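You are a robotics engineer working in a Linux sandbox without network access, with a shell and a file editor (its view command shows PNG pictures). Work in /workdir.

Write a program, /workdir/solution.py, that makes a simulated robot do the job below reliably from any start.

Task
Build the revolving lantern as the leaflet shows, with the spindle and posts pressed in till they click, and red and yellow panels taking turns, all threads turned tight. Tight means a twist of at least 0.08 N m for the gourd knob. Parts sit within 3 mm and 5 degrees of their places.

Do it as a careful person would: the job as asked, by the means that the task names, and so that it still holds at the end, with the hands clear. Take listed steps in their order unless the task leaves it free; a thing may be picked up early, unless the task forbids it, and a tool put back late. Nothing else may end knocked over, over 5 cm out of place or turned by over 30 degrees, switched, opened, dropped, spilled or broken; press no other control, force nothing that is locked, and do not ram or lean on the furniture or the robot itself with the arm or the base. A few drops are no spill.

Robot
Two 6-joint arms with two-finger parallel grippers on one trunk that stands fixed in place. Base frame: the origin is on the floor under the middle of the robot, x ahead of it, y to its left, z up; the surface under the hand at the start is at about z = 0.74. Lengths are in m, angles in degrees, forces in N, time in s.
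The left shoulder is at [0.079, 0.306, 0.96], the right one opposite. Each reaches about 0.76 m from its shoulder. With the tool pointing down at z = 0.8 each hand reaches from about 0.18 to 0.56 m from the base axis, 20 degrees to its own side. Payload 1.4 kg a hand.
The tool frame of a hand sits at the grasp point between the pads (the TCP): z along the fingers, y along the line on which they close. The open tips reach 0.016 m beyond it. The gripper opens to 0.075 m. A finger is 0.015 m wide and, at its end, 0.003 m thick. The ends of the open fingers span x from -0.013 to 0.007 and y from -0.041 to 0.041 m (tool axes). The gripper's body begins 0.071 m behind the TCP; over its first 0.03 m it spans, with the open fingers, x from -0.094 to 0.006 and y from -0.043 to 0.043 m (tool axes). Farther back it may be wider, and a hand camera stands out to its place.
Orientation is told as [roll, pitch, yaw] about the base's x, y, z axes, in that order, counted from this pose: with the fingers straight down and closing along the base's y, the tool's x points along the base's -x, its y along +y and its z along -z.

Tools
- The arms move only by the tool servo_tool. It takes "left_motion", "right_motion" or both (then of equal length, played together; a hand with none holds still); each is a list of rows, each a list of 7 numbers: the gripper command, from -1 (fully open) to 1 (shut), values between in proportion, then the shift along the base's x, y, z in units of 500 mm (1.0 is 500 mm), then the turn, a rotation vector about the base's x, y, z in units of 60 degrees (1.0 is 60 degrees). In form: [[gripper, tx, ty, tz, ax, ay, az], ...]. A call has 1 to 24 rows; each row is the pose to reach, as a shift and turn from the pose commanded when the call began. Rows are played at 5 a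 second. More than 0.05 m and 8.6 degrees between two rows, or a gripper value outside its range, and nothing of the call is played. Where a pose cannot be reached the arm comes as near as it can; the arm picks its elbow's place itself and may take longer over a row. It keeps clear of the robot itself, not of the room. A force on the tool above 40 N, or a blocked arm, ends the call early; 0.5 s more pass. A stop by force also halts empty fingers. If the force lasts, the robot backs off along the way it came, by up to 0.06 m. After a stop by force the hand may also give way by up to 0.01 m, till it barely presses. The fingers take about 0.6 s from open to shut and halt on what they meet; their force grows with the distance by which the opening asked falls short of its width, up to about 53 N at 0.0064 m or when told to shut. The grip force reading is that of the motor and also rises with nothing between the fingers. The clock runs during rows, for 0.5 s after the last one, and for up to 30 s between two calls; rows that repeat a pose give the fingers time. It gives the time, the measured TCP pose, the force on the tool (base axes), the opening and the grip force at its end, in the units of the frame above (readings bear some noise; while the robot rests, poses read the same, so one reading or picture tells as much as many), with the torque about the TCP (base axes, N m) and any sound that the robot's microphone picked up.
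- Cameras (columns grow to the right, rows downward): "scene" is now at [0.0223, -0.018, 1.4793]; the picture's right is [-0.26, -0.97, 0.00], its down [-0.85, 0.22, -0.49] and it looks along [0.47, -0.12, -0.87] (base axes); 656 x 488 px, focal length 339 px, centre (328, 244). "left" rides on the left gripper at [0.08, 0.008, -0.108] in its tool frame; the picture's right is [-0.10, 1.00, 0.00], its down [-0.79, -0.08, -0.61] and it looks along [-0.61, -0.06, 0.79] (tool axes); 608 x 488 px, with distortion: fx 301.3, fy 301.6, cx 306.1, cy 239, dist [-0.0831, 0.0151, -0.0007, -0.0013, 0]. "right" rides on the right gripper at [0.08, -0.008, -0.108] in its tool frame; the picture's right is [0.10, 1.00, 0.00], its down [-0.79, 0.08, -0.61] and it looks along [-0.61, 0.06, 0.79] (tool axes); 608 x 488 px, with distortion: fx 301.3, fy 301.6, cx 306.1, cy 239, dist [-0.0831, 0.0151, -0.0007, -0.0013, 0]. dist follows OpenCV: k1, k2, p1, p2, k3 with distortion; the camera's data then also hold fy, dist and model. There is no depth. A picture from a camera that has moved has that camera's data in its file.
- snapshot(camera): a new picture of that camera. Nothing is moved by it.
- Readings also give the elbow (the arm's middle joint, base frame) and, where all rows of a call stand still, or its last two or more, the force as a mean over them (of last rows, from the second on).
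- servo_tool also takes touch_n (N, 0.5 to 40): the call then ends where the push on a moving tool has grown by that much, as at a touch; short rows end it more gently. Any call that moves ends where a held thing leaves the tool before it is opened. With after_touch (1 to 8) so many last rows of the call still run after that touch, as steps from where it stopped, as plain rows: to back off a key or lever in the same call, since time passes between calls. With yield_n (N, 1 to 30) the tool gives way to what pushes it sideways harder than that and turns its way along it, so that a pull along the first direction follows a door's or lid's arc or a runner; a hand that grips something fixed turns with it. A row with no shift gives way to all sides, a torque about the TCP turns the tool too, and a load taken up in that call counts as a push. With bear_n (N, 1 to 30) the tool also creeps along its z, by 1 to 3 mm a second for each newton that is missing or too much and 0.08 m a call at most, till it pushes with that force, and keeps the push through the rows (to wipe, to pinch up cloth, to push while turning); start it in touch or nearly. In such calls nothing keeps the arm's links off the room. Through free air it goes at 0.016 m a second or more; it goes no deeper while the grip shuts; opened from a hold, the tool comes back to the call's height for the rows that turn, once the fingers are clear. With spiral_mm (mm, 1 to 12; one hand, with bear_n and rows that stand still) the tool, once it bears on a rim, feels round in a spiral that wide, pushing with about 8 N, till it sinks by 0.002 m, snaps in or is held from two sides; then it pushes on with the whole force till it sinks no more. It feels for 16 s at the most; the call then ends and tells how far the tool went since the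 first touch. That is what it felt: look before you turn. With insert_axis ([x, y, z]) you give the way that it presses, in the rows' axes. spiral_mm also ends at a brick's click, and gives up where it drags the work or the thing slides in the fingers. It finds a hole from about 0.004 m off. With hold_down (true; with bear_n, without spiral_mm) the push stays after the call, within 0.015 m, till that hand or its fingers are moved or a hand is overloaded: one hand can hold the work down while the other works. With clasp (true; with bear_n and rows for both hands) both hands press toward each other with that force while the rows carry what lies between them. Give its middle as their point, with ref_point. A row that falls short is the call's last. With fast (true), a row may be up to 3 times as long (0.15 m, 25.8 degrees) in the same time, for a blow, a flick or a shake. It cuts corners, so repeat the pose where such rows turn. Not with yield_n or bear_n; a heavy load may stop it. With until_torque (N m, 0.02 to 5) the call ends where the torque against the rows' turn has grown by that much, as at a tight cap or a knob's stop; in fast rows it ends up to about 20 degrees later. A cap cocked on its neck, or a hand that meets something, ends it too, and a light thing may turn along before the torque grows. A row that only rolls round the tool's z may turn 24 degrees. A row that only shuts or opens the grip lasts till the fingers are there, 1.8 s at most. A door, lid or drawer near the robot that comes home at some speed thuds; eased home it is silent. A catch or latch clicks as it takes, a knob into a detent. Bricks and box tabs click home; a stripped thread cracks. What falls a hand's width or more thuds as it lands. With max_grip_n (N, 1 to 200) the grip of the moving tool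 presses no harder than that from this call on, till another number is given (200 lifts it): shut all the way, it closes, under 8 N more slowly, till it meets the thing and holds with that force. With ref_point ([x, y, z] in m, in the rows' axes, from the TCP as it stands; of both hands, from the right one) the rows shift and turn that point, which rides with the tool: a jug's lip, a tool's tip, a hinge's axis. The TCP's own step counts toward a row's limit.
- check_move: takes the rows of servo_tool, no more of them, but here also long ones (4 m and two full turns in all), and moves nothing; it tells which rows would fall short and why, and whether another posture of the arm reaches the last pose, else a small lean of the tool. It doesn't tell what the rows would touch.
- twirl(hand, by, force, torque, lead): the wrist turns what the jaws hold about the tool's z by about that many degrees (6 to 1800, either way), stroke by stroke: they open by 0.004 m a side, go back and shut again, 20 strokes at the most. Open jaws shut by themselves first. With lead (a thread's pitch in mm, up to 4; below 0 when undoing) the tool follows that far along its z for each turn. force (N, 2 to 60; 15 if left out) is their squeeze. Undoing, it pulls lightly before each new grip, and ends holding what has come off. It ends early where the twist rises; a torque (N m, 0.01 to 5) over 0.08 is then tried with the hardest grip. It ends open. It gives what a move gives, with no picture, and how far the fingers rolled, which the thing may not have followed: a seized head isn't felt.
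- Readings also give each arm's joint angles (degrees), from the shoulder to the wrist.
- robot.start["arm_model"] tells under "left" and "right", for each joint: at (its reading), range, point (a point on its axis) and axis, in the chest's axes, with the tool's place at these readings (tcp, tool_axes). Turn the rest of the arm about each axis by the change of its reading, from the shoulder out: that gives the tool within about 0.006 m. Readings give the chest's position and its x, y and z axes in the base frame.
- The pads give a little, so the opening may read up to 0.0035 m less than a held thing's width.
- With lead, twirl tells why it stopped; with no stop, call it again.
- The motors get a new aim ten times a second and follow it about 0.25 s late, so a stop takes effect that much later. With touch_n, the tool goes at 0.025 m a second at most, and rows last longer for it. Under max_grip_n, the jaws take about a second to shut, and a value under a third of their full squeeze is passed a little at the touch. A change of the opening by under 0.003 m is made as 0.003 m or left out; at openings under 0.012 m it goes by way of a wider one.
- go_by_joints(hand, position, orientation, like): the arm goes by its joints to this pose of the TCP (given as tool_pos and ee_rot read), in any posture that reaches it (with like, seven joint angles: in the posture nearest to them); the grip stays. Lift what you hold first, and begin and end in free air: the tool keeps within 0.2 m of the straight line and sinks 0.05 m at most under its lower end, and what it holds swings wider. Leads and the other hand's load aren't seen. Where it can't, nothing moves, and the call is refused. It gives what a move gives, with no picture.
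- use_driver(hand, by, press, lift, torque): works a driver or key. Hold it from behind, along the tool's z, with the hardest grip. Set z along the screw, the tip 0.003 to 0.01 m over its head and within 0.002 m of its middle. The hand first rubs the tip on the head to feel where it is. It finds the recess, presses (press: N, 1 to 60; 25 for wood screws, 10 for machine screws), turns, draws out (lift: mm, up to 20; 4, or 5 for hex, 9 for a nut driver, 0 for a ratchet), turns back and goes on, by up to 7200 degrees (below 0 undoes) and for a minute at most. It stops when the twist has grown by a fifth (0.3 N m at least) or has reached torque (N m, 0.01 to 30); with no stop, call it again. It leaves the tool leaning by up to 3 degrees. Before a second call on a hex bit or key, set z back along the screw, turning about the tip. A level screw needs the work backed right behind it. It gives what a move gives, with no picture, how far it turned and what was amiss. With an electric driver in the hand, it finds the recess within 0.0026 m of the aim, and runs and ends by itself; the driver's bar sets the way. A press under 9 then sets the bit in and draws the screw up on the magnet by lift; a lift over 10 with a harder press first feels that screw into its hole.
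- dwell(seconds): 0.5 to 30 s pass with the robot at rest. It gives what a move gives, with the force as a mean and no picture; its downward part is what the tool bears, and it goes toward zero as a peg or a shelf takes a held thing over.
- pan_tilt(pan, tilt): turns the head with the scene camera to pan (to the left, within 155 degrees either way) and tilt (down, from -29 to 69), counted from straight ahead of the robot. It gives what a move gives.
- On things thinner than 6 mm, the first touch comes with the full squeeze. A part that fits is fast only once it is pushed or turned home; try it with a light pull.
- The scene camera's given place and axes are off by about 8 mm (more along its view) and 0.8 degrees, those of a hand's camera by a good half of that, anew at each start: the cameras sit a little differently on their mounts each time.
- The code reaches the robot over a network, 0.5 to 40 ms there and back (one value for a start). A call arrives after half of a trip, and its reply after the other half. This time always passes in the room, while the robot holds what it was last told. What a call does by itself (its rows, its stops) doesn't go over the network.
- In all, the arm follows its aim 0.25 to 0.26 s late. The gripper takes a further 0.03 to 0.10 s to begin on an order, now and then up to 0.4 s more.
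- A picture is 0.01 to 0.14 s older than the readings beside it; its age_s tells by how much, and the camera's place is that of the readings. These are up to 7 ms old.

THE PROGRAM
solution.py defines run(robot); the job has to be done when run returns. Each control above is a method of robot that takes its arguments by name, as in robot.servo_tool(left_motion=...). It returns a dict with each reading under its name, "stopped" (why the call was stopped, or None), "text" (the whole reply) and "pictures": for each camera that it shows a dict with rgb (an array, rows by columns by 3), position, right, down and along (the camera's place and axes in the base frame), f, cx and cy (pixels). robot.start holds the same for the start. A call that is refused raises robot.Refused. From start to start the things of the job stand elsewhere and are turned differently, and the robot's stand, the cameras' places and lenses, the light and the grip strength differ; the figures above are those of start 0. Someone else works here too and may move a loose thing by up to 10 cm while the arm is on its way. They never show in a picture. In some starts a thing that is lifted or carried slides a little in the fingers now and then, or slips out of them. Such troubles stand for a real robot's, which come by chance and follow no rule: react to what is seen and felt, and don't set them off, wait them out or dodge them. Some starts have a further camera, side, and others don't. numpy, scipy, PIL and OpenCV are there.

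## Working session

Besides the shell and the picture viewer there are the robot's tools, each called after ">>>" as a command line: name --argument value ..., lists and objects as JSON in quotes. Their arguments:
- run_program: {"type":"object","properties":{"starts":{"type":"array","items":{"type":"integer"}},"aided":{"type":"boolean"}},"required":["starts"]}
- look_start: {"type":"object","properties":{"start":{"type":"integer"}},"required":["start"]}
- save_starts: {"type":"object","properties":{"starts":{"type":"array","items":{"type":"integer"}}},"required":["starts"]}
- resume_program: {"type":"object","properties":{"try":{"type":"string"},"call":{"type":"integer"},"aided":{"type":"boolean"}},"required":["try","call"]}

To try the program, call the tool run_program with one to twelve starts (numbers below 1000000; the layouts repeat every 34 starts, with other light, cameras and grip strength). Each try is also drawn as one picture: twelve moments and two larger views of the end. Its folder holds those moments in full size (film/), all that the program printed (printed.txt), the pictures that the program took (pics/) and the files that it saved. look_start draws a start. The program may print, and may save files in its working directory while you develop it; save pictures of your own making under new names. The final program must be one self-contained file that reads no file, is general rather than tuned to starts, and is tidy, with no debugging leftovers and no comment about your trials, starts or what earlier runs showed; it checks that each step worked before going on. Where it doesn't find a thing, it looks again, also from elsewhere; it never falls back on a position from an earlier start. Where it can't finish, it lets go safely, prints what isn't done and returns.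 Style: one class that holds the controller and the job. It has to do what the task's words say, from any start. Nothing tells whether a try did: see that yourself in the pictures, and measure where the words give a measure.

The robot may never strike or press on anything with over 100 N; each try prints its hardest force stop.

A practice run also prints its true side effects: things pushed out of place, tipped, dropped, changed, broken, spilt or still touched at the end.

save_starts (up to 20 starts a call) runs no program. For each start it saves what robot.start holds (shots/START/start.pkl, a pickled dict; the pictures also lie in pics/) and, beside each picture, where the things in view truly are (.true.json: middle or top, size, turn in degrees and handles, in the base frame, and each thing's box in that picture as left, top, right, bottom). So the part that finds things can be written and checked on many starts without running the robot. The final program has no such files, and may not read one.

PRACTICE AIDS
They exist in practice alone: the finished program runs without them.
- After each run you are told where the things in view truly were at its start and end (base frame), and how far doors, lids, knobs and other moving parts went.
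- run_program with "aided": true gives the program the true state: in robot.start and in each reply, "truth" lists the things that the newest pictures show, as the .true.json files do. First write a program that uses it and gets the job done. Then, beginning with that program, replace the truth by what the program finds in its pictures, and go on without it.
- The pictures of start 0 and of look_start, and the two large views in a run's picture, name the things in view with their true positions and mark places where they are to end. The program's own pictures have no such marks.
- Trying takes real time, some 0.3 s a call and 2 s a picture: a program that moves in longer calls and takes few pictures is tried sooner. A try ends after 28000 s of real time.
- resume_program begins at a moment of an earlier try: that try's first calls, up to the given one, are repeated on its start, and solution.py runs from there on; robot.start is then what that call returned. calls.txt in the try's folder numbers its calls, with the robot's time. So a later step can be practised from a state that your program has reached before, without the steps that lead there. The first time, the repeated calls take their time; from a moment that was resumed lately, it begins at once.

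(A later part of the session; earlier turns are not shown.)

```bash
cd /workdir && wc -l src/*.py *.py && cat src/a_head.py src/c_vision.py
```

```text
   111 src/a_head.py
   423 src/c_vision.py
   123 src/d_parts.py
   280 src/e_arm.py
   330 src/f_job.py
    30 dev.py
    55 devrun.py
    27 k1.py
    43 kin.py
    18 lm.py
    12 mont.py
    19 show.py
    27 solution.py
    26 t1.py
    10 t10.py
    31 t11.py
    11 t12.py
    20 t13.py
    22 t14.py
    11 t15.py
    10 t16.py
    15 t17.py
    14 t18.py
    18 t2.py
    23 t3.py
    32 t4.py
    30 t5.py
    35 t6.py
    32 t7.py
    43 t8.py
    67 t9.py
    71 vdev.py
    15 zoom.py
  2034 total
"""Builds the revolving lantern: spindle, candle ring, rotor, posts, panels, crown and knob.

The arms' readings are only roughly true, so every grasp and every fit is steered by the
cameras: solid models of the parts and of the fingers are fitted to the edges in the pictures.
"""
from itertools import accumulate
from types import SimpleNamespace as Record

import cv2
import numpy as np
from scipy.linalg import block_diag
from scipy.ndimage import maximum_filter
from scipy.sparse.csgraph import dijkstra
from scipy.spatial.transform import Rotation

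TABLE = 0.74
MM = 1e-3
DEG = np.pi / 180
UP = np.array([0.0, 0.0, 1.0])
SIDE = {"left": 1, "right": -1}


# ---------------------------------------------------------------- poses

def shift(x=0.0, y=0.0, z=0.0):
    """The pose of a shift. Like most helpers here, it also takes arrays of values."""
    offsets = np.stack(np.broadcast_arrays(x, y, z), -1)
    pose = np.tile(np.eye(4), offsets.shape[:-1] + (1, 1))
    pose[..., :3, 3] = offsets
    return pose


def turn(x=0.0, y=0.0, z=0.0):
    """The pose of a rotation vector, given in degrees."""
    vectors = np.stack(np.broadcast_arrays(x, y, z), -1) * DEG
    pose = np.tile(np.eye(4), vectors.shape[:-1] + (1, 1))
    matrices = Rotation.from_rotvec(vectors.reshape(-1, 3)).as_matrix()
    pose[..., :3, :3] = matrices.reshape(vectors.shape + (3,))
    return pose


def inverse(pose):
    return np.linalg.inv(pose)


def carry(pose, points):
    """Points that are given in a pose's own axes, in the axes of its parent."""
    moved = np.asarray(points) @ np.swapaxes(pose[..., :3, :3], -1, -2)
    return moved + (pose[:3, 3] if pose.ndim == 2 else pose[..., None, :3, 3])


def from_twist(twist):
    return shift(*twist.T[:3]) @ turn(*(twist.T[3:] / DEG))


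def to_twist(pose):
    return np.r_[pose[:3, 3], Rotation.from_matrix(pose[:3, :3]).as_rotvec()]


def step_between(start, end):
    """The shift (m) and the turn (degrees) from one pose to another, in the base's axes."""
    rotation = Rotation.from_matrix(end[:3, :3] @ start[:3, :3].T)
    return np.array([end[:3, 3] - start[:3, 3], rotation.as_rotvec() / DEG])


def stepped(pose, step):
    return shift(*(pose[:3, 3] + step[0])) @ turn(*step[1]) @ shift(*-pose[:3, 3]) @ pose


def blend(start, end, shares):
    """Poses on the straight way between two poses."""
    offset, rotation = step_between(start, end)
    poses = turn(*np.multiply.outer(rotation, shares)) @ start
    poses[..., :3, 3] = start[:3, 3] + np.multiply.outer(shares, offset)
    return poses


def heading(pose):
    """Where the pose's x axis points, in degrees about the vertical."""
    return np.arctan2(pose[..., 1, 0], pose[..., 0, 0]) / DEG


def lean(pose):
    """The angle between the pose's z axis and the vertical, in degrees."""
    return np.arccos(np.clip(pose[..., 2, 2], -1, 1)) / DEG


def wrap(angle, period=360):
    return (angle + period / 2) % period - period / 2


def spread(place, angle):
    """Six standard deviations from millimetres and degrees (one or three values each)."""
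    return np.r_[np.broadcast_to(place, 3) * MM, np.broadcast_to(angle, 3) * DEG]


def doubt_of(place, angle):
    return np.diag(spread(place, angle) ** 2)


def grid(*values):
    """Every combination of these values, as one flat array for each."""
    return [axis.ravel() for axis in np.meshgrid(*map(np.atleast_1d, values), indexing="ij")]


FINGERS_DOWN = turn(y=180)


def tool_pose(point, yaw=0.0, pitch=0.0):
    """A hand at a point; a negative pitch points its fingers ahead along the yaw."""
    return shift(*point) @ turn(z=yaw) @ turn(y=pitch) @ FINGERS_DOWN


# ---------------------------------------------------------------- solids and frames

COLOURS = {name: np.array(tone) for name, tone in {
    "table": (-0.13, -0.10, 5.0), "maroon": (0.33, 0.05, 4.35), "gold": (0.20, 0.68, 4.8),
    "wood": (0.16, 0.36, 4.8), "rack": (0.24, 0.26, 4.4), "red": (0.80, 0.15, 4.4),
    "yellow": (0.18, 0.65, 4.7), "steel": (0.05, 0.06, 4.8), "paper": (0.05, 0.05, 5.3),
    "drum": (0.04, 0.16, 4.9), "finger": (0.03, 0.03, 4.0),
}.items()}
TONE_WEIGHT = np.array([1.0, 1.0, 0.3])


def polygon(radius, sides=20, start=0.0):
    angles = start * DEG + np.arange(sides) * 2 * np.pi / sides
    return radius * np.c_[np.cos(angles), np.sin(angles)]


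def rectangle(x0, x1, y0, y1):
    return np.array([[x0, y0], [x1, y0], [x1, y1], [x0, y1]], float)


def solid(colour, lower, z0, z1, upper=None, place=None, traced=True):
    """A convex solid between two outlines (mm, anticlockwise). Untraced ones only hide others."""
    upper = lower if upper is None else upper
    n = len(lower)
    corners = np.r_[np.c_[lower, np.full(n, z0)], np.c_[upper, np.full(n, z1)]] * MM
    corners = corners if place is None else carry(place, corners)
    i, j = np.arange(n), (np.arange(n) + 1) % n
    normals = np.cross(corners[j + n] - corners[i], corners[i + n] - corners[j])
    axis = np.cross(corners[1] - corners[0], corners[2] - corners[1])
    normals = np.r_[normals, [-axis, axis]]
    normals /= np.linalg.norm(normals, axis=1, keepdims=True)
    return Record(
        colour=colour, corners=corners, normals=normals, traced=traced,
        offsets=(normals @ corners.T).max(1),
        edges=np.r_[np.c_[i, j], np.c_[i + n, j + n], np.c_[j, j + n]],
        faces=np.r_[np.c_[i, i * 0 + n], np.c_[i, i * 0 + n + 1], np.c_[i, j]])


def lathe(colour, profile, sides=20, place=None, traced=True):
    """Solids of a turned shape; the profile lists (height, radius) in mm."""
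    return [solid(colour, polygon(r0, sides), z0, z1, polygon(r1, sides), place, traced)
            for (z0, r0), (z1, r1) in zip(profile, profile[1:]) if z1 > z0]


def frame(pose, parent=None, solids=(), doubt=None):
    """A frame that may carry solids. Its doubt, a covariance in its own axes, lets a fit move it."""
    return Record(pose=pose, parent=parent, solids=list(solids), doubt=doubt, seen=0.0, count=0)


def lineage(item):
    return [] if item is None else [item] + lineage(item.parent)


def rides_on(item, other):
    return any(link is other for link in lineage(item))


def placed(item):
    return np.eye(4) if item is None else placed(item.parent) @ item.pose


def hang(item, parent):
    """Gives the frame another parent and leaves it where it is."""
    item.pose, item.parent = inverse(placed(parent)) @ placed(item), parent


# ---------------------------------------------------------------- pictures

def camera_pose(picture):
    pose = shift(*picture["position"])
    axes = np.c_[picture["right"], picture["down"], picture["along"]]
    pose[:3, :3] = Rotation.from_matrix(axes).as_matrix()
    return pose


def make_view(picture, eye, bodies=()):
    """An undistorted picture with its tones (two of colour, one of brightness), seen from eye."""
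    rgb = np.asarray(picture["rgb"], np.float32)
    focal, centre = picture["f"], np.array([picture["cx"], picture["cy"]])
    if picture.get("dist") is not None:
        lens = np.array([[focal, 0, centre[0]], [0, picture.get("fy", focal), centre[1]], [0, 0, 1]])
        flat = np.array([[focal, 0, centre[0] + 24], [0, focal, centre[1] + 16], [0, 0, 1]])
        size = (rgb.shape[1] + 48, rgb.shape[0] + 32)
        maps = cv2.initUndistortRectifyMap(lens, np.asarray(picture["dist"], float), None, flat,
                                           size, cv2.CV_32FC1)
        valid = ((maps[0] > 1) & (maps[0] < rgb.shape[1] - 2)
                 & (maps[1] > 1) & (maps[1] < rgb.shape[0] - 2))
        rgb = cv2.remap(rgb, *maps, cv2.INTER_CUBIC, borderMode=cv2.BORDER_REPLICATE).clip(0, 255)
        centre = centre + (24, 16)
    else:
        valid = np.ones(rgb.shape[:2], bool)
    rgb = cv2.GaussianBlur(rgb, (0, 0), 0.6)
    log = np.log(rgb + 10)
    tones = np.dstack([log[..., 0] - log[..., 1], log[..., 1] - log[..., 2], log.mean(2)])
    bluish = valid & (tones[..., 0] + tones[..., 1] < -0.1) & (tones[..., 1] < -0.03)
    if bluish.mean() > 0.03:
        tones += (COLOURS["table"] - np.median(tones[bluish][::7], axis=0)).astype(np.float32)
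    return Record(rgb=rgb, tones=tones, valid=valid.astype(np.float32), focal=focal,
                  centre=centre - 0.5, eye=eye, bodies=list(bodies))


def project(view, points):
    """Pixels of points that are given in the camera's axes."""
    return view.centre + view.focal * points[..., :2] / np.maximum(points[..., 2:], 1e-3)


def pixels_of(view, points):
    return project(view, carry(inverse(placed(view.eye)), points))


def rays_of(view, pixels):
    return np.c_[(pixels - view.centre) / view.focal, np.ones(len(pixels))]


def on_level(view, pixels, height):
    """The points at a height that are seen at these pixels."""
    eye = placed(view.eye)
    rays = rays_of(view, pixels) @ eye[:3, :3].T
    return eye[:3, 3] + rays * (height - eye[2, 3]) / np.minimum(rays[:, 2:], -1e-3)


def sample(image, pixels):
    flat = np.asarray(pixels, np.float32).reshape(-1, 2)
    rows = len(flat) // 1024 + 1
    table = np.zeros((rows * 1024, 2), np.float32)
    table[:len(flat)] = flat
    values = cv2.remap(image, table.reshape(rows, 1024, 2), None, cv2.INTER_LINEAR, borderValue=0)
    return values.reshape(rows * 1024, -1)[:len(flat)].reshape(pixels.shape[:-1] + image.shape[2:])


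def cast(view, pixels, bodies):
    """Depth, expected tones and the solid's id at these pixels; the table lies behind it all."""
    rays = rays_of(view, pixels)
    depth, owner = np.full(len(pixels), 9.0), np.zeros(len(pixels), int)
    tones = np.tile(COLOURS["table"], (len(pixels), 1))
    to_eye = inverse(placed(view.eye))
    across, down = pixels.T.copy()
    for body in bodies:
        pose = placed(body)
        relative = to_eye @ pose
        origin = inverse(relative)[:3, 3]
        for part in body.solids:
            outline = project(view, carry(relative, part.corners))
            low, high = outline.min(0), outline.max(0)
            near = np.flatnonzero((across >= low[0]) & (across <= high[0])
                                  & (down >= low[1]) & (down <= high[1]))
            if not len(near):
                continue
            slope = rays[near] @ (relative[:3, :3] @ part.normals.T)
            crossing = (part.offsets - part.normals @ origin) / np.where(slope == 0, 1e-12, slope)
            entries = np.where(slope < 0, crossing, -9)
            entry, face = entries.max(1), entries.argmax(1)
            hit = (entry < np.where(slope >= 0, crossing, 9).min(1)) & (entry > 0.01)
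            hit &= entry < depth[near]
            depth[near[hit]], owner[near[hit]] = entry[hit], id(part)
            tones[near[hit]] = COLOURS[part.colour]
            if part.colour != "finger":
                tones[near[hit], 2] += 0.45 * (part.normals[face[hit]] @ pose[2, :3] - 1)
    return depth, tones, owner


def outline(view, body, spacing):
    """Points on those of the body's edges that face the camera, whether hidden or not."""
    relative = inverse(placed(view.eye)) @ placed(body)
    origin = inverse(relative)[:3, 3]
    lines, owners = [np.zeros((0, 2, 3))], []
    for part in body.solids:
        if part.traced:
            facing = (part.normals @ origin > part.offsets)[part.faces]
            sharp = (part.normals[part.faces].prod(1).sum(1) < 0.7) & facing.all(1)
            lines.append(part.corners[part.edges[sharp | (facing[:, 0] != facing[:, 1])]])
            owners += [id(part)] * len(lines[-1])
    lines = np.concatenate(lines)
    seen = carry(relative, lines)
    keep = (seen[..., 2] > 0.03).all(1)
    lines, owners, ends = lines[keep], np.array(owners, int)[keep], project(view, seen[keep])
    lengths = np.linalg.norm(ends[:, 1] - ends[:, 0], axis=1).clip(1e-6, 900)
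    bounds = np.r_[0, np.cumsum(lengths)]
    marks = np.arange(spacing / 2, bounds[-1], spacing)
    line = np.searchsorted(bounds, marks) - 1
    along = ((marks - bounds[line]) / lengths[line])[:, None]
    points = lines[line, 0] * (1 - along) + lines[line, 1] * along
    normals = (ends[line, 1] - ends[line, 0]) @ np.array([[0, 1], [-1, 0]])
    normals /= np.linalg.norm(normals, axis=1, keepdims=True)
    seen = carry(relative, points)
    pixels = project(view, seen)
    keep = sample(view.valid, pixels) > 0.99
    return points[keep], pixels[keep], normals[keep], seen[keep, 2], owners[line][keep]


def trace(view, bodies, spacing=4.0):
    """Points on the bodies' visible edges, with the change of tone expected across each."""
    outlines = [outline(view, body, spacing) for body in bodies]
    index = np.repeat(np.arange(len(bodies)), [len(entry[0]) for entry in outlines])
    points, pixels, normals, distance, owner = map(np.concatenate, zip(*outlines))
    depth, tones, hit = cast(view, np.r_[pixels - 1.2 * normals, pixels + 1.2 * normals], view.bodies)
    depth, tones, own = depth.reshape(2, -1), tones.reshape(2, -1, 3), hit.reshape(2, -1) == owner
    change = (tones[1] - tones[0]) * TONE_WEIGHT
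    slack = 1.5 * MM + 4 * distance / view.focal
    keep = (depth > distance - np.where(own, 4, 1) * slack).all(0)
    keep &= (depth.min(0) < distance + 2 * slack) & (np.linalg.norm(change, axis=1) > 0.09)
    return Record(bodies=bodies, index=index[keep], points=points[keep], pixels=pixels[keep],
                  normals=normals[keep], change=change[keep])


def evidence(view, normals, expected, pixels):
    """How well (0 to 1) the picture shows each edge point's change of tone at its pixels."""
    step = 1.5 * normals[:, None]
    change = (sample(view.tones, pixels + step) - sample(view.tones, pixels - step)) * TONE_WEIGHT
    size = np.linalg.norm(expected, axis=1)[:, None]
    along = np.einsum("nkc,nc->nk", change, expected) / size
    agreement = along / (np.sqrt(np.einsum("nkc,nkc->nk", change, change)) + 0.02)
    inside = sample(view.valid, pixels + step) * sample(view.valid, pixels - step) > 0.99
    return np.clip(along / (0.6 * size), 0, 1) * np.clip(1.25 * agreement, 0, 1) * inside


def match(view, edges, reach):
    """For each edge point, the pixel of the picture's edge along its normal, and a weight."""
    offsets = np.arange(-reach - 1, reach + 1.01, 0.5)
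    pixels = edges.pixels[:, None] + offsets[:, None] * edges.normals[:, None]
    profile = sample(view.rgb, pixels)
    slope = np.linalg.norm(profile[:, 2:] - profile[:, :-2], axis=2)
    before, middle, after = slope[:, :-2], slope[:, 1:-1], slope[:, 2:]
    offsets = offsets[2:-2]
    support = evidence(view, edges.normals, edges.change, pixels[:, 2:-2])
    score = support * (middle >= before) * (middle > after) * np.sqrt(middle / (middle + 15))
    best = (score * np.exp(-0.5 * (offsets / reach) ** 2)).argmax(1)
    pick = np.arange(len(best)), best
    curve = np.minimum(before[pick] - 2 * middle[pick] + after[pick], -1e-6)
    fine = np.clip(0.25 * (before[pick] - after[pick]) / curve, -0.25, 0.25)
    goals = edges.pixels + (offsets[best] + fine)[:, None] * edges.normals
    return goals, np.where(score[pick] > 0.15, support[pick], 0)


def edge_rows(view, edges, free):
    """The edge points' present pixels, and how they move along their normals with each frame."""
    eye = placed(view.eye)
    poses = np.array([placed(body) for body in edges.bodies])[edges.index]
    points = np.einsum("nij,nj->ni", poses[:, :3, :3], edges.points) + poses[:, :3, 3]
    seen = carry(inverse(eye), points)
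    depth = np.maximum(seen[:, 2:], 1e-3)
    pull = np.c_[edges.normals, -(edges.normals * seen[:, :2]).sum(1, keepdims=True) / depth]
    pull = (pull * view.focal / depth) @ eye[:3, :3].T
    rows = np.zeros((len(points), 6 * len(free)))
    for k, item in enumerate(free):
        signs = np.array([int(rides_on(body, item)) - rides_on(view.eye, item)
                          for body in edges.bodies])[edges.index, None]
        pose = placed(item)
        rows[:, 6 * k:6 * k + 3] = signs * pull @ pose[:3, :3]
        rows[:, 6 * k + 3:6 * k + 6] = signs * np.cross(points - pose[:3, 3], pull) @ pose[:3, :3]
    return project(view, seen), rows


def adjust(found, free, priors, scale):
    """Moves the free frames so that the edge points meet their matches, ignoring strays."""
    stiffness = block_diag(*[inverse(item.doubt) for item in free])
    for _ in range(4):
        normal = stiffness.copy()
        pull = -stiffness @ np.concatenate([to_twist(inverse(prior) @ item.pose)
                                            for prior, item in zip(priors, free)])
        for view, edges, goals, weights in found:
            pixels, rows = edge_rows(view, edges, free)
            miss = ((goals - pixels) * edges.normals).sum(1)
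            weights = weights / (1 + (miss / scale) ** 2) ** 2 / max(scale, 1.5) ** 2
            normal += rows.T @ (rows * weights[:, None])
            pull += rows.T @ (weights * miss)
        step = np.linalg.solve(normal, pull)
        for k, item in enumerate(free):
            item.pose = item.pose @ from_twist(step[6 * k:6 * k + 6])
    return inverse(normal)


def patches(edges, size=8, most=48):
    """Sets of neighbouring edge points, shared out so that small bodies have their say."""
    generator = np.random.default_rng(0)
    labels = np.unique(np.c_[edges.index, edges.pixels // 48], axis=0, return_inverse=True)[1].ravel()
    groups = [np.flatnonzero(labels == label) for label in np.unique(labels)]
    groups = np.array([group[np.linspace(0, len(group) - 1, size).astype(int)]
                       for group in groups if len(group) >= 5], int).reshape(-1, size)
    owners = edges.index[groups[:, 0]]
    ranks = generator.random(len(groups)) * np.sqrt(np.bincount(owners)[owners])
    return groups[np.argsort(ranks)[:most]]


def rough_fit(view, bodies, free):
    """Searches all that the frames' doubts allow for the poses that best explain the picture."""
    edges = trace(view, bodies)
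    groups = patches(edges)
    if not len(groups):
        return
    root = np.linalg.cholesky(block_diag(*[item.doubt for item in free]))
    moves = np.stack([edge_rows(view, Record(**{**vars(edges), "normals": edges.normals * 0 + axis}),
                                free)[1][groups].mean(1) @ root for axis in np.eye(2)], 1)
    modes = np.linalg.svd(moves.reshape(-1, len(root)), full_matrices=False)[2][:10]
    moves = moves @ modes.T
    half = int(np.clip(1.5 * np.percentile(np.linalg.norm(moves, axis=2), 85), 4, 32))
    steps, members = 2.0 * np.arange(-half, half + 1), groups.ravel()
    maps = evidence(view, edges.normals[members], edges.change[members],
                    edges.pixels[members, None] + np.column_stack(grid(steps, steps)))
    maps = maps.reshape(*groups.shape, len(steps), len(steps)).mean(1) ** 2
    maps = sum(share * maximum_filter(maps, (1, width, width))
               for share, width in ((0.35, 1), (0.35, 3), (0.2, 5), (0.1, 11)))
    maps = np.pad(maps, ((0, 0), (1, 1), (1, 1)))

    def merit(guesses):
        cells = np.rint(moves @ guesses.T / 2).clip(-half - 1, half + 1).astype(int) + half + 1
        support = maps[np.arange(len(groups))[:, None], cells[:, 0], cells[:, 1]]
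        return support.mean(0) - 0.004 * (guesses ** 2).sum(1)

    generator = np.random.default_rng(0)
    guesses = generator.normal(size=(5000, len(modes))) * generator.uniform(0.3, 1.4, (5000, 1))
    guesses = guesses[np.argsort(-merit(guesses))[:250]]
    merits = merit(guesses)
    for k in range(70):
        trials = guesses + generator.uniform(0, 0.6, (250, 1)) * (
            generator.permutation(guesses) - generator.permutation(guesses))
        scores = merit(trials)
        better = scores > merits
        guesses[better], merits[better] = trials[better], scores[better]
        if k % 10 == 9:
            kept = np.tile(np.argsort(-merits)[:125], 2)
            guesses, merits = guesses[kept], merits[kept]
    for item, twist in zip(free, (root @ modes.T @ guesses[merits.argmax()]).reshape(-1, 6)):
        item.pose = item.pose @ from_twist(twist)


def fit(sights, free, priors=None, search=False, reaches=(5, 4, 2.5, 2)):
    """Fits the free frames to sights, pairs of a view and the bodies to be matched in it.

    With search, a rough fit comes first. A body's `seen` becomes the share of its edge points
    that were found, and `count` their number. Returns the covariance of the free frames.
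    """
    priors = priors or [item.pose.copy() for item in free]
    if search:
        rough_fit(*sights[0], free)
    for reach in reaches:
        traces = [(view, trace(view, bodies)) for view, bodies in sights]
        found = [(view, edges, *match(view, edges, reach)) for view, edges in traces]
        covariance = adjust(found, free, priors, reach / 2)
    tally = {id(body): np.zeros(2) for _, bodies in sights for body in bodies}
    for view, edges, goals, weights in found:
        miss = ((goals - edge_rows(view, edges, [])[0]) * edges.normals).sum(1)
        good = (abs(miss) < 1.2) & (weights > 0.3)
        for k, body in enumerate(edges.bodies):
            tally[id(body)] += good[edges.index == k].sum(), (edges.index == k).sum()
            body.count, body.total = tally[id(body)]
            body.seen = body.count / max(body.total, 1)
    return covariance


def covered(view, bodies):
    """A mask of the pixels that these bodies cover, with a small margin."""
    mask = np.zeros(view.valid.shape, np.uint8)
    for body in bodies:
        relative = inverse(placed(view.eye)) @ placed(body)
        for part in body.solids:
            corners = carry(relative, part.corners)
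            if corners[:, 2].min() > 0.01:
                hull = cv2.convexHull(np.round(project(view, corners)).astype(np.int32))
                cv2.fillConvexPoly(mask, hull, 1)
    return np.maximum(cv2.dilate(mask, np.ones((5, 5))), 1 - view.valid).astype(np.float32)


def likeness(tones, expected):
    difference = (tones - expected) * TONE_WEIGHT
    return np.exp(-(difference ** 2).sum(-1) / (2 * (0.1 + 0.2 * abs(expected[..., :2]).max(-1)) ** 2))


def swatches(view, bodies, count=90):
    """Points on the bodies with their expected tones, and points of the table close around."""
    corners = pixels_of(view, np.concatenate([carry(placed(body), part.corners)
                                              for body in bodies for part in body.solids]))
    low, high = corners.min(0), corners.max(0)
    low, high = low - 0.12 * (high - low) - 2, high + 0.12 * (high - low) + 2
    pixels = np.column_stack(grid(*np.linspace(low, high, 44).T))
    depth, tones, _ = cast(view, pixels, bodies)
    inside = (depth < 9).reshape(44, 44).astype(np.uint8)
    beside = cv2.dilate(inside, np.ones((7, 7))) > cv2.dilate(inside, np.ones((3, 3)))
    chosen = [np.random.default_rng(0).permutation(np.flatnonzero(mask))[:count]
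              for mask in (inside, beside)]
    points = carry(placed(view.eye), rays_of(view, pixels[chosen[0]]) * depth[chosen[0], None])
    return points, tones[chosen[0]], on_level(view, pixels[chosen[1]], TABLE)


def colour_scores(view, bodies, offsets, hidden):
    """How well (0 to 1) the picture shows the bodies' colours when they are shifted by offsets."""
    points, tones, beside = swatches(view, bodies)
    scores = np.ones(len(offsets))
    for spots, expected, unknown in ((points, tones, 0.15), (beside, COLOURS["table"], 0.6)):
        pixels = pixels_of(view, spots + offsets[:, None])
        blind = np.maximum(sample(hidden, pixels), 1 - sample(view.valid, pixels))
        value = (likeness(sample(view.tones, pixels), expected) * (1 - blind) + unknown * blind).mean(1)
        scores *= value if spots is points else 0.4 + 0.6 * value
    return scores


def locate(view, bodies, region, yaws, rest, step=0.004):
    """Puts the first of the bodies, which carries the others, where their colours are best seen.

    It is tried on the table in its resting pose, within region (x0, x1, y0, y1) and at these
    yaws. What view.bodies cover is left out. Returns the score, from 0 to 1.
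    """
    root = bodies[0]
    hidden = covered(view, [body for body in view.bodies if not rides_on(body, root)])
    colours = {part.colour for body in bodies for part in body.solids}
    alike = np.max([likeness(view.tones, COLOURS[colour]) for colour in colours], 0) * (1 - hidden)
    x, y = grid(np.arange(*region[:2], step), np.arange(*region[2:], step))
    middle = np.array([x.mean(), y.mean(), TABLE])
    offsets = np.c_[x, y, np.full(len(x), TABLE)] - middle
    root.pose = shift(*middle) @ turn(z=yaws[len(yaws) // 2]) @ rest
    spots = swatches(view, bodies, 16)[0]
    rough = sample(alike.astype(np.float32), pixels_of(view, spots + offsets[:, None])).mean(1)
    offsets = offsets[np.argsort(-rough)[:2500]]
    best = (-1.0, None)
    for yaw in yaws:
        root.pose = shift(*middle) @ turn(z=yaw) @ rest
        scores = colour_scores(view, bodies, offsets, hidden)
        if scores.max() > best[0]:
            best = scores.max(), shift(*offsets[scores.argmax()]) @ root.pose
    root.pose = best[1]
    return best[0]
```

```bash
cd /workdir && cat src/d_parts.py src/e_arm.py
```

```text
# ---------------------------------------------------------------- the parts, in mm

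CORNERS = np.arange(0, 360, 60)
SOCKET_RADIUS = 90 * MM
APOTHEM = 77.9


def base_solids():
    solids = [solid("maroon", polygon(115, 6), 1, 17.7)]
    for angle in CORNERS:
        solids.append(solid("gold", polygon(13.8, 6, 30), 17.7, 31.7,
                            place=turn(z=angle) @ shift(SOCKET_RADIUS)))
        solids.append(solid("maroon", rectangle(APOTHEM - 5.6, APOTHEM + 5.7, -35, 35), 17.7, 30.6,
                            place=turn(z=angle + 30)))
    return solids + lathe("gold", [(17.7, 10.9), (31.5, 10.9), (33, 9.4)])


def spindle_solids():
    return (lathe("wood", [(0, 4.5), (2, 5.9), (90, 5.9), (93, 2.9)], 12)
            + lathe("steel", [(93, 2.15), (122, 2.15), (125, 0.6)], 8))


def ring_solids():
    solids = lathe("steel", [(0, 28), (14, 28)], 32)
    for angle in (0, 120, 240):
        solids += lathe("red", [(14, 4.3), (31, 4.3)], 10, turn(z=angle) @ shift(19 * MM))
    return solids


def rotor_solids():
    return lathe("drum", [(0, 52), (49.3, 52)], 48) + lathe("wood", [(49.3, 8.2), (77, 8.2)], 14)


def post_solids():
    solids = lathe("wood", [(0, 5), (2, 6.6), (12.4, 6.6), (141.2, 6)], 6)
    for angle in (0, 60, 120):
        fin = rectangle(-9.7, 9.7, -1.4, 1.4)
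        solids.append(solid("wood", fin, 12.4, 138.2, place=turn(z=angle)))
        solids.append(solid("wood", fin, 138.2, 141.2, fin * (1, 0.15), turn(z=angle)))
    return solids + lathe("wood", [(141.2, 3.8), (149, 3.8), (156, 1)], 10)


def panel_solids():
    return [solid("wood", rectangle(-39, 39, 0, 124), -1.5, 1.5, place=turn(x=90)),
            solid("yellow", rectangle(-31.2, 31.2, 7.8, 116.2), -1.55, 1.55, place=turn(x=90))]


def crown_solids():
    solids = lathe("maroon", [(0, 14.6), (31.5, 14.6), (33, 13.1)]) + lathe("steel", [(33, 3), (43, 3)], 8)
    for angle in CORNERS:
        solids += lathe("gold", [(0, 11.6), (9.2, 11.6)], 16, turn(z=angle) @ shift(SOCKET_RADIUS))
        solids.append(solid("maroon", rectangle(APOTHEM - 5.9, APOTHEM + 5.9, -36, 36), 0, 8.8,
                            place=turn(z=angle + 30)))
        solids.append(solid("maroon", rectangle(10, 82, -3.8, 3.8), 0, 8, place=turn(z=angle)))
    return solids


def knob_solids():
    return lathe("gold", [(0, 11.2), (5, 14), (20.3, 13.8), (25.2, 5.7), (31.8, 9), (38.3, 6.4),
                          (43.6, 0.8)])


def leaflet_solids():
    return [solid("paper", rectangle(0, 3, -211.6, 211.6), 0, 303, place=turn(y=30))]


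def hull(half_x, half_y, z0, z1, radius=0.0, place=np.eye(4)):
    """A box with rounded upright edges that the arms keep clear of."""
    return Record(pose=place @ shift(z=(z0 + z1) / 2 * MM), radius=radius * MM,
                  half=np.array([half_x, half_y, (z1 - z0) / 2]) * MM)


KINDS = {
    "base": (base_solids, [hull(0, 0, 0, 17.7, 112), hull(0, 0, 0, 33, 11)]
             + [hull(8, 52, 0, 31.7, 4, turn(z=angle + 30) @ shift(APOTHEM * MM)) for angle in CORNERS]),
    "spindle": (spindle_solids, [hull(0, 0, 0, 93, 6), hull(0, 0, 93, 125, 2.2)]),
    "ring": (ring_solids, [hull(0, 0, 0, 14, 28), hull(0, 0, 14, 33, 23.5)]),
    "rotor": (rotor_solids, [hull(0, 0, 0, 50, 52), hull(0, 0, 50, 77, 8.2)]),
    "post": (post_solids, [hull(0, 0, 0, 141, 10), hull(0, 0, 141, 156, 4)]),
    "panel": (panel_solids, [hull(39, 1.5, 0, 124)]),
    "crown": (crown_solids, [hull(0, 0, 0, 9, 102), hull(0, 0, 0, 43, 14.6)]
              + [hull(11, 3, 0, 28, 0, turn(z=angle) @ shift(0.11)) for angle in CORNERS]),
    "knob": (knob_solids, [hull(0, 0, 0, 22, 14), hull(0, 0, 22, 43.6, 9)]),
    "post rack": (lambda: [solid("rack", rectangle(-18.2, 18.2, -140, 140), 0, 19.1)],
                  [hull(18.2, 140, 0, 19.1), hull(9, 158, 0, 6)]),
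    "panel rack": (lambda: [solid("rack", rectangle(-30, 30, -125, 125), 0, 27)],
                   [hull(30, 125, 0, 27), hull(9, 143, 0, 6)]),
    "trunk": (lambda: [solid("finger", rectangle(40, 162, -435, 435), 800, 862, traced=False)],
              [hull(160, 435, 795, 865)]),
    "leaflet": (leaflet_solids, [hull(5, 214, 0, 306, 0, turn(y=30))]),
}

ON_TABLE = doubt_of([2.5, 2.5, 0.05], [0.02, 0.02, 1.5])
IN_RACK = {"spindle": doubt_of([0.4, 0.4, 0.05], [1.0, 1.0, 0.1]),
           "post": doubt_of([0.4, 0.4, 0.05], [0.6, 0.6, 3.0]),
           "panel": doubt_of([0.7, 0.7, 0.05], [1.8, 0.05, 1.0])}


def make_thing(kind, pose=np.eye(4), parent=None, doubt=ON_TABLE):
    """A frame with the solids that cameras see and the hulls that arms avoid."""
    build, hulls = KINDS[kind]
    thing = frame(pose.copy(), parent, build(), doubt)
    thing.kind, thing.hulls = kind, hulls
    ends = np.concatenate([part.corners[part.edges] for part in thing.solids])
    points = np.linspace(ends[:, 0], ends[:, 1], 14).reshape(-1, 3)
    thing.skin = points[np.unique(np.round(points / 0.012), axis=0, return_index=True)[1]]
    return thing


def make_kit():
    """All things of the job, with the spindle, posts and panels in their racks."""
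    kit = {kind: make_thing(kind) for kind in
           ("base", "crown", "rotor", "post rack", "panel rack", "leaflet", "ring", "knob")}
    kit["trunk"] = make_thing("trunk", doubt=None)
    kit["spindle"] = make_thing("spindle", shift(0, -0.12, 0.004), kit["post rack"], IN_RACK["spindle"])
    for k in range(6):
        kit[f"post {k + 1}"] = make_thing("post", shift(0, 0.04 * k - 0.08, 0.006),
                                          kit["post rack"], IN_RACK["post"])
        kit[f"panel {k + 1}"] = make_thing("panel", shift(0, 0.105 - 0.042 * k, 0.008),
                                           kit["panel rack"], IN_RACK["panel"])
    return kit


# ---------------------------------------------------------------- the arms

JOINT_LOW = np.array([-148, -88, 25, -88, 2, -118.0])
JOINT_HIGH = np.array([173, 118, 175, 88, 178, 118.0])
JOINT_STIFFNESS = np.array([80, 80, 80, 10, 10, 10.0])
FULL_OPENING = 0.075
TOOL_NOISE = doubt_of(0.6, 0.1)
IN_GRIP = doubt_of([2.0, 0.3, 2.0], [0.4, 2.0, 0.4])

# Sections of a finger, from its root to its end: z, then its span in x and in y outside the gap.
FINGER = np.array([[-62, -60, 7.3, 5.2, 22.1], [-52, -74.3, 7.3, 5.2, 22.1],
                   [-9.3, -24.2, 4.7, -0.2, 7.3], [15.5, -6.8, 5.1, 0, 2.9]])

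# Balls (x, y, z, radius) that fill the gripper's body, its motor and its camera.
HAND_BALLS = np.array(
    [(x, y, -84, 17) for x in (-80, -56, -32, -9) for y in (-36, -12, 12, 36)]
    + [(-44, 0, -118, 34), (-44, 0, -152, 34), (12, 0, -132, 16), (36, 0, -132, 16),
       (60, 0, -132, 16), (90, 0, -122, 31)]) * MM


def links(hand, joints):
    """The frames of the arm's foot, of its links and of its tool, as the readings have them."""
    side, angles = SIDE[hand], joints.T
    return list(accumulate([
        shift(0.06 + 0 * angles[0], 0.3 * side, 0.92),
        turn(z=-side * angles[0]) @ shift(0.02, 0, 0.04),
        turn(y=angles[1]) @ shift(0, 0, 0.264),
        turn(y=angles[2] - 90) @ shift(0.245, 0, 0.06),
        turn(y=angles[3] - 90) @ shift(0, 0, -0.074),
        turn(x=side * (angles[4] - 90)),
        turn(z=side * angles[5]) @ shift(-0.044, 0, -0.1663) @ FINGERS_DOWN], np.matmul))


def solve(hand, poses):
    """The joint angles for tool poses; a pose that is too far leaves the elbow straight."""
    side, upper, fore = SIDE[hand], 0.264, np.hypot(0.245, 0.06)
    wrist = poses @ FINGERS_DOWN @ shift(0.044, 0, 0.1663)
    x, y, z = (wrist[..., :3, 3] - (0.06, 0.3 * side, 0.96)).T
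    swing = np.arctan2(y, x)
    axes = turn(z=-swing / DEG) @ wrist
    tilt = np.arctan2(axes[..., 0, 2], axes[..., 2, 2])
    out, up = np.hypot(x, y) - 0.02 + 0.074 * np.sin(tilt), z + 0.074 * np.cos(tilt)
    bend = np.arccos(np.clip((out ** 2 + up ** 2 - upper ** 2 - fore ** 2) / (2 * upper * fore), -1, 1))
    shoulder = np.arctan2(out, up) - np.arctan2(fore * np.sin(bend), upper + fore * np.cos(bend))
    elbow = bend + np.arctan2(0.06, 0.245)
    return np.stack([-side * swing, shoulder, elbow, tilt - shoulder - elbow + np.pi,
                     np.pi / 2 - side * np.arcsin(np.clip(axes[..., 1, 2], -1, 1)),
                     side * np.arctan2(axes[..., 1, 0], axes[..., 1, 1])], -1) / DEG


def joint_margin(joints):
    return np.minimum(joints - JOINT_LOW, JOINT_HIGH - joints).min(-1)


def pushing(hand, read, force):
    """The pose to command so that the soft arm, held back at this reading, gives this force."""
    joints = solve(hand, read)
    levers = (links(hand, joints + 0.01 * np.eye(6))[-1][:, :3, 3] - read[:3, 3]) / (0.01 * DEG)
    return links(hand, joints + levers @ force / JOINT_STIFFNESS / DEG)[-1]


def error_rows(hand, joints):
    """How the tool's true pose leaves its reading with each unknown fault of the arm.

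    The faults, each scaled to a standard deviation of one, are offsets of the joints, errors
    that vary round the joints, and small misplacements of the foot, the links and the tool.
    """
    frames = links(hand, joints)
    relative = inverse(frames[-1]) @ np.array(frames)
    axes = relative[..., :3, :3]
    twists = np.zeros(axes.shape[:-2] + (6, 6))
    twists[..., :3, :3] = twists[..., 3:, 3:] = axes
    twists[..., :3, 3:] = np.cross(relative[..., :3, 3:], axes, axis=-2)
    turns = np.stack([twists[k, ..., axis] for k, axis in enumerate((5, 4, 4, 4, 3, 5))], -1) * DEG
    angles = joints[..., None, :] * DEG
    return np.concatenate(
        [turns * size for size in (2.5, 0.35 * np.sin(angles), 0.35 * np.cos(angles),
                                   0.12 * np.sin(2 * angles), 0.12 * np.cos(2 * angles))]
        + [twists[0] * spread(10, 0.8), twists[6] * spread(0.8, 0.15)]
        + [twist * spread(0.7, 0.12) for twist in twists[1:6]], -1)


def read_pose(reply, hand):
    pose = shift(*reply[hand + "_tool_pos"])
    pose[:3, :3] = Rotation.from_euler("xyz", reply[hand + "_ee_rot"], degrees=True).as_matrix()
    return pose @ FINGERS_DOWN


def finger_solids(opening):
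    solids = [solid("finger", rectangle(-94, 8, -46, 46), -110, -60, traced=False)]
    gap = opening / 2 / MM
    for side in (1, -1):
        outlines = [rectangle(x0, x1, *sorted([side * (gap + y0), side * (gap + y1)]))
                    for _, x0, x1, y0, y1 in FINGER]
        solids += [solid("finger", outlines[k], FINGER[k, 0], FINGER[k + 1, 0], outlines[k + 1],
                         traced=k > 0) for k in range(3)]
    return solids


def hand_balls(opening):
    """Balls (x, y, z, radius) that fill the hand, in the tool's axes."""
    balls = []
    for z in (14, 8, 1, -7, -16, -27, -40, -54):
        x0, x1, y0, y1 = (np.interp(z, FINGER[:, 0], column) for column in FINGER.T[1:])
        radius = (y1 - y0) / 2
        balls += [(x, side * (opening / 2 / MM + y0 + radius), z, radius) for side in (1, -1)
                  for x in np.linspace(x0 + radius, x1 - radius, 3 if z > -5 else 5)]
    return np.r_[np.array(balls) * MM, HAND_BALLS]


def make_arm(hand, start):
    """What is known of an arm: its readings, its true pose, its faults and its camera."""
    read = read_pose(start, hand)
    tool = frame(read.copy())
    mount = inverse(read) @ camera_pose(start["pictures"][hand])
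    return Record(name=hand, tool=tool, mount=mount, grip=frame(np.eye(4), tool, doubt=IN_GRIP),
                  eye=frame(mount.copy(), tool, doubt=doubt_of([2.5, 2.5, 4.5], 0.45)),
                  read=read, command=read, sag=np.zeros((2, 3)), joints=solve(hand, read), width=FULL_OPENING, opening=FULL_OPENING,
                  force=np.zeros(3), load=None, faults=np.zeros(72), fault_doubt=np.eye(72),
                  remainder=np.zeros(6), looked_at=np.zeros(6))


def misreading(arm, joints):
    """The twist from the tool's reading to its true pose; near the last look it is known best."""
    nearness = np.exp(-(((joints - arm.looked_at) / 30) ** 2).sum(-1, keepdims=True))
    return error_rows(arm.name, joints) @ arm.faults + nearness * arm.remainder


def true_pose(arm, joints):
    return links(arm.name, joints)[-1] @ from_twist(misreading(arm, joints))


def reading_for(arm, poses):
    """What the tool reads when it truly stands at these poses."""
    reads = poses
    for _ in range(2):
        reads = poses @ inverse(from_twist(misreading(arm, solve(arm.name, reads))))
    return reads


def joints_for(arm, poses):
    return solve(arm.name, reading_for(arm, poses))


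def set_reading(arm, read):
    arm.read, arm.joints = read, solve(arm.name, read)
    rows = error_rows(arm.name, arm.joints)
    arm.tool.pose = true_pose(arm, arm.joints)
    arm.tool.doubt = rows @ arm.fault_doubt @ rows.T + TOOL_NOISE


def learn_faults(arm, covariance):
    """Updates the arm's faults from the tool's pose as a fit has left it, with its covariance."""
    rows, twist = error_rows(arm.name, arm.joints), to_twist(inverse(arm.read) @ arm.tool.pose)
    gain = arm.fault_doubt @ rows.T @ inverse(arm.tool.doubt)
    arm.faults = arm.faults + gain @ (twist - rows @ arm.faults)
    arm.fault_doubt = arm.fault_doubt - 0.9 * gain @ (arm.tool.doubt - covariance) @ gain.T
    arm.remainder, arm.looked_at = twist - rows @ arm.faults, arm.joints


# ---------------------------------------------------------------- keeping clear

def hulls_of(things):
    """The things' hulls as they stand now, each with its bounding box in the base frame."""
    hulls = []
    for thing in things:
        for part in thing.hulls:
            pose = placed(thing) @ part.pose
            extent = abs(pose[:3, :3]) @ (part.half + (part.radius, part.radius, 0))
            hulls.append(Record(pose=pose, half=part.half, radius=part.radius,
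                                low=pose[:3, 3] - extent, high=pose[:3, 3] + extent))
    return hulls


def arm_balls(arm, joints, opening, load=None):
    """Balls that fill forearm, wrist and hand at these joint angles, and the skin of the load."""
    frames = links(arm.name, joints)
    balls = hand_balls(opening)
    if load is not None:
        skin = carry(arm.grip.pose @ load.pose, load.skin)
        balls = np.r_[balls, np.c_[skin, np.zeros(len(skin))]]
    centres = [carry(frames[3], [[-0.18, 0, 0], [-0.12, 0, 0], [-0.06, 0, 0], [0, 0, 0]]),
               carry(frames[4], [[0, 0, 0], [0.05, 0, 0]]),
               carry(true_pose(arm, joints), balls[:, :3])]
    return np.concatenate(centres, -2), np.r_[np.full(6, 0.05), balls[:, 3]]


def arm_hulls(arm, joints):
    """Coarse hulls round an arm, for the other one to keep clear of."""
    frames = links(arm.name, joints)
    spots = [(frames[2], (0, 0, -0.13), 60), (frames[2], (0, 0, 0), 65), (frames[3], (-0.16, 0, 0), 60),
             (frames[3], (-0.08, 0, 0), 60), (frames[3], (0, 0, 0), 60), (frames[4], (0.025, 0, 0), 70),
             (frames[6], (-0.04, 0, -0.1), 70), (frames[6], (-0.02, 0, -0.03), 62),
             (frames[6], (0.08, 0, -0.125), 50)]
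    return hulls_of(Record(parent=None, pose=shift(*carry(pose, point)), hulls=[hull(0, 0, -size, size, size)])
                    for pose, point, size in spots)


def gaps_to(hulls, centres, radii, far=0.04):
    """The distance of each ball from the nearest hull, up to far."""
    points, sizes = centres.reshape(-1, 3), np.broadcast_to(radii, centres.shape[:-1]).ravel()
    low, high = (points.T - sizes - far).copy(), (points.T + sizes + far).copy()
    gaps = np.full(len(points), far)
    for part in hulls:
        near = np.flatnonzero(((low < part.high[:, None]) & (high > part.low[:, None])).all(0))
        if len(near):
            x, y, z = (abs((points[near] - part.pose[:3, 3]) @ part.pose[:3, :3]) - part.half).T
            flat = np.hypot(x.clip(0), y.clip(0)) + np.maximum(x, y).clip(max=0) - part.radius
            distance = np.hypot(flat.clip(0), z.clip(0)) + np.maximum(flat, z).clip(max=0)
            gaps[near] = np.minimum(gaps[near], distance - sizes[near])
    return gaps.reshape(centres.shape[:-1])


def clearance(arm, joints, hulls, opening, load=None):
    """How far the arm and its load stay from the hulls and the table at these joint angles."""
    centres, radii = arm_balls(arm, joints, opening, load)
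    return np.minimum(gaps_to(hulls, centres, radii), centres[..., 2] - radii - TABLE).min(-1)


def joint_distance(start, end):
    """Roughly how far (m) the farthest part of the hand goes between two sets of joint angles."""
    return np.linalg.norm((end - start) * DEG * (0.45, 0.4, 0.4, 0.3, 0.25, 0.15), axis=-1)


def find_route(arm, goal, hulls, opening):
    """Joint angles by which the arm gets to the goal with room to spare, or None."""
    ends = np.array([arm.joints, goal])
    at_ends = clearance(arm, ends, hulls, opening, arm.load).clip(max=0.008) - 0.002

    def spare_room(joints):
        away = (joint_distance(ends, joints[:, None]) - 0.04).clip(0)
        needed = (at_ends + 0.2 * away).min(1).clip(max=0.022)
        return clearance(arm, joints, hulls, opening, arm.load) - needed

    def is_free(start, end):
        return spare_room(np.linspace(start, end, int(joint_distance(start, end) / 0.014) + 2)).min() > 0

    if is_free(*ends):
        return ends
    generator = np.random.default_rng(0)
    lifts = shift(z=np.array([0.02, 0.04, 0.07, 0.11, 0.16, 0.21]))
    extra = np.concatenate([solve(arm.name, lifts @ links(arm.name, end)[-1]) for end in ends])
    for size in (0.5, 1.0, 1.6):
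        shares = generator.uniform(-0.2, 1.2, (60, 1)).clip(0, 1)
        scatter = generator.normal((0, -16, -12, 6, 0, 0), (14, 14, 14, 18, 8, 25), (60, 6))
        extra = np.r_[extra, ends[0] + shares * (goal - ends[0]) + size * scatter]
        extra = extra[joint_margin(extra) > 3]
        extra = extra[spare_room(extra) > 0]
        nodes = np.r_[ends, extra]
        crowding = 3 - clearance(arm, nodes, hulls, opening, arm.load) / 0.016
        costs = joint_distance(nodes, nodes[:, None]) * np.maximum(crowding, crowding[:, None]) + 0.02
        costs[0, 1] = costs[1, 0] = np.inf
        checked = set()
        for _ in range(50):
            total, following = dijkstra(costs, indices=1, return_predecessors=True)
            if not np.isfinite(total[0]):
                break
            route = [0]
            while route[-1] != 1:
                route.append(following[route[-1]])
            for leg in zip(route, route[1:]):
                if leg not in checked and not is_free(*nodes[list(leg)]):
                    costs[leg] = costs[leg[::-1]] = np.inf
                    break
                checked.add(leg)
            else:
                return nodes[route]
    return None


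def in_steps(poses, pace=1.0):
    """Thins out a dense row of poses to steps that the servo takes, easing into the last one."""
    lengths = np.linalg.norm(np.diff(poses[:, :3, 3], axis=0), axis=1)
    angles = Rotation.from_matrix(poses[1:, :3, :3] @ np.swapaxes(poses[:-1, :3, :3], 1, 2)).magnitude()
    effort = np.r_[0, np.cumsum(np.maximum(lengths / 0.046, angles / DEG / 8) + 1e-9)] / pace
    marks = np.interp(np.linspace(0, effort[-1], int(effort[-1]) + 2)[1:], effort, np.arange(len(poses)))
    before = np.minimum(marks.astype(int), len(poses) - 2)
    return [blend(poses[k], poses[k + 1], mark - k) for k, mark in zip(before, marks)]
```

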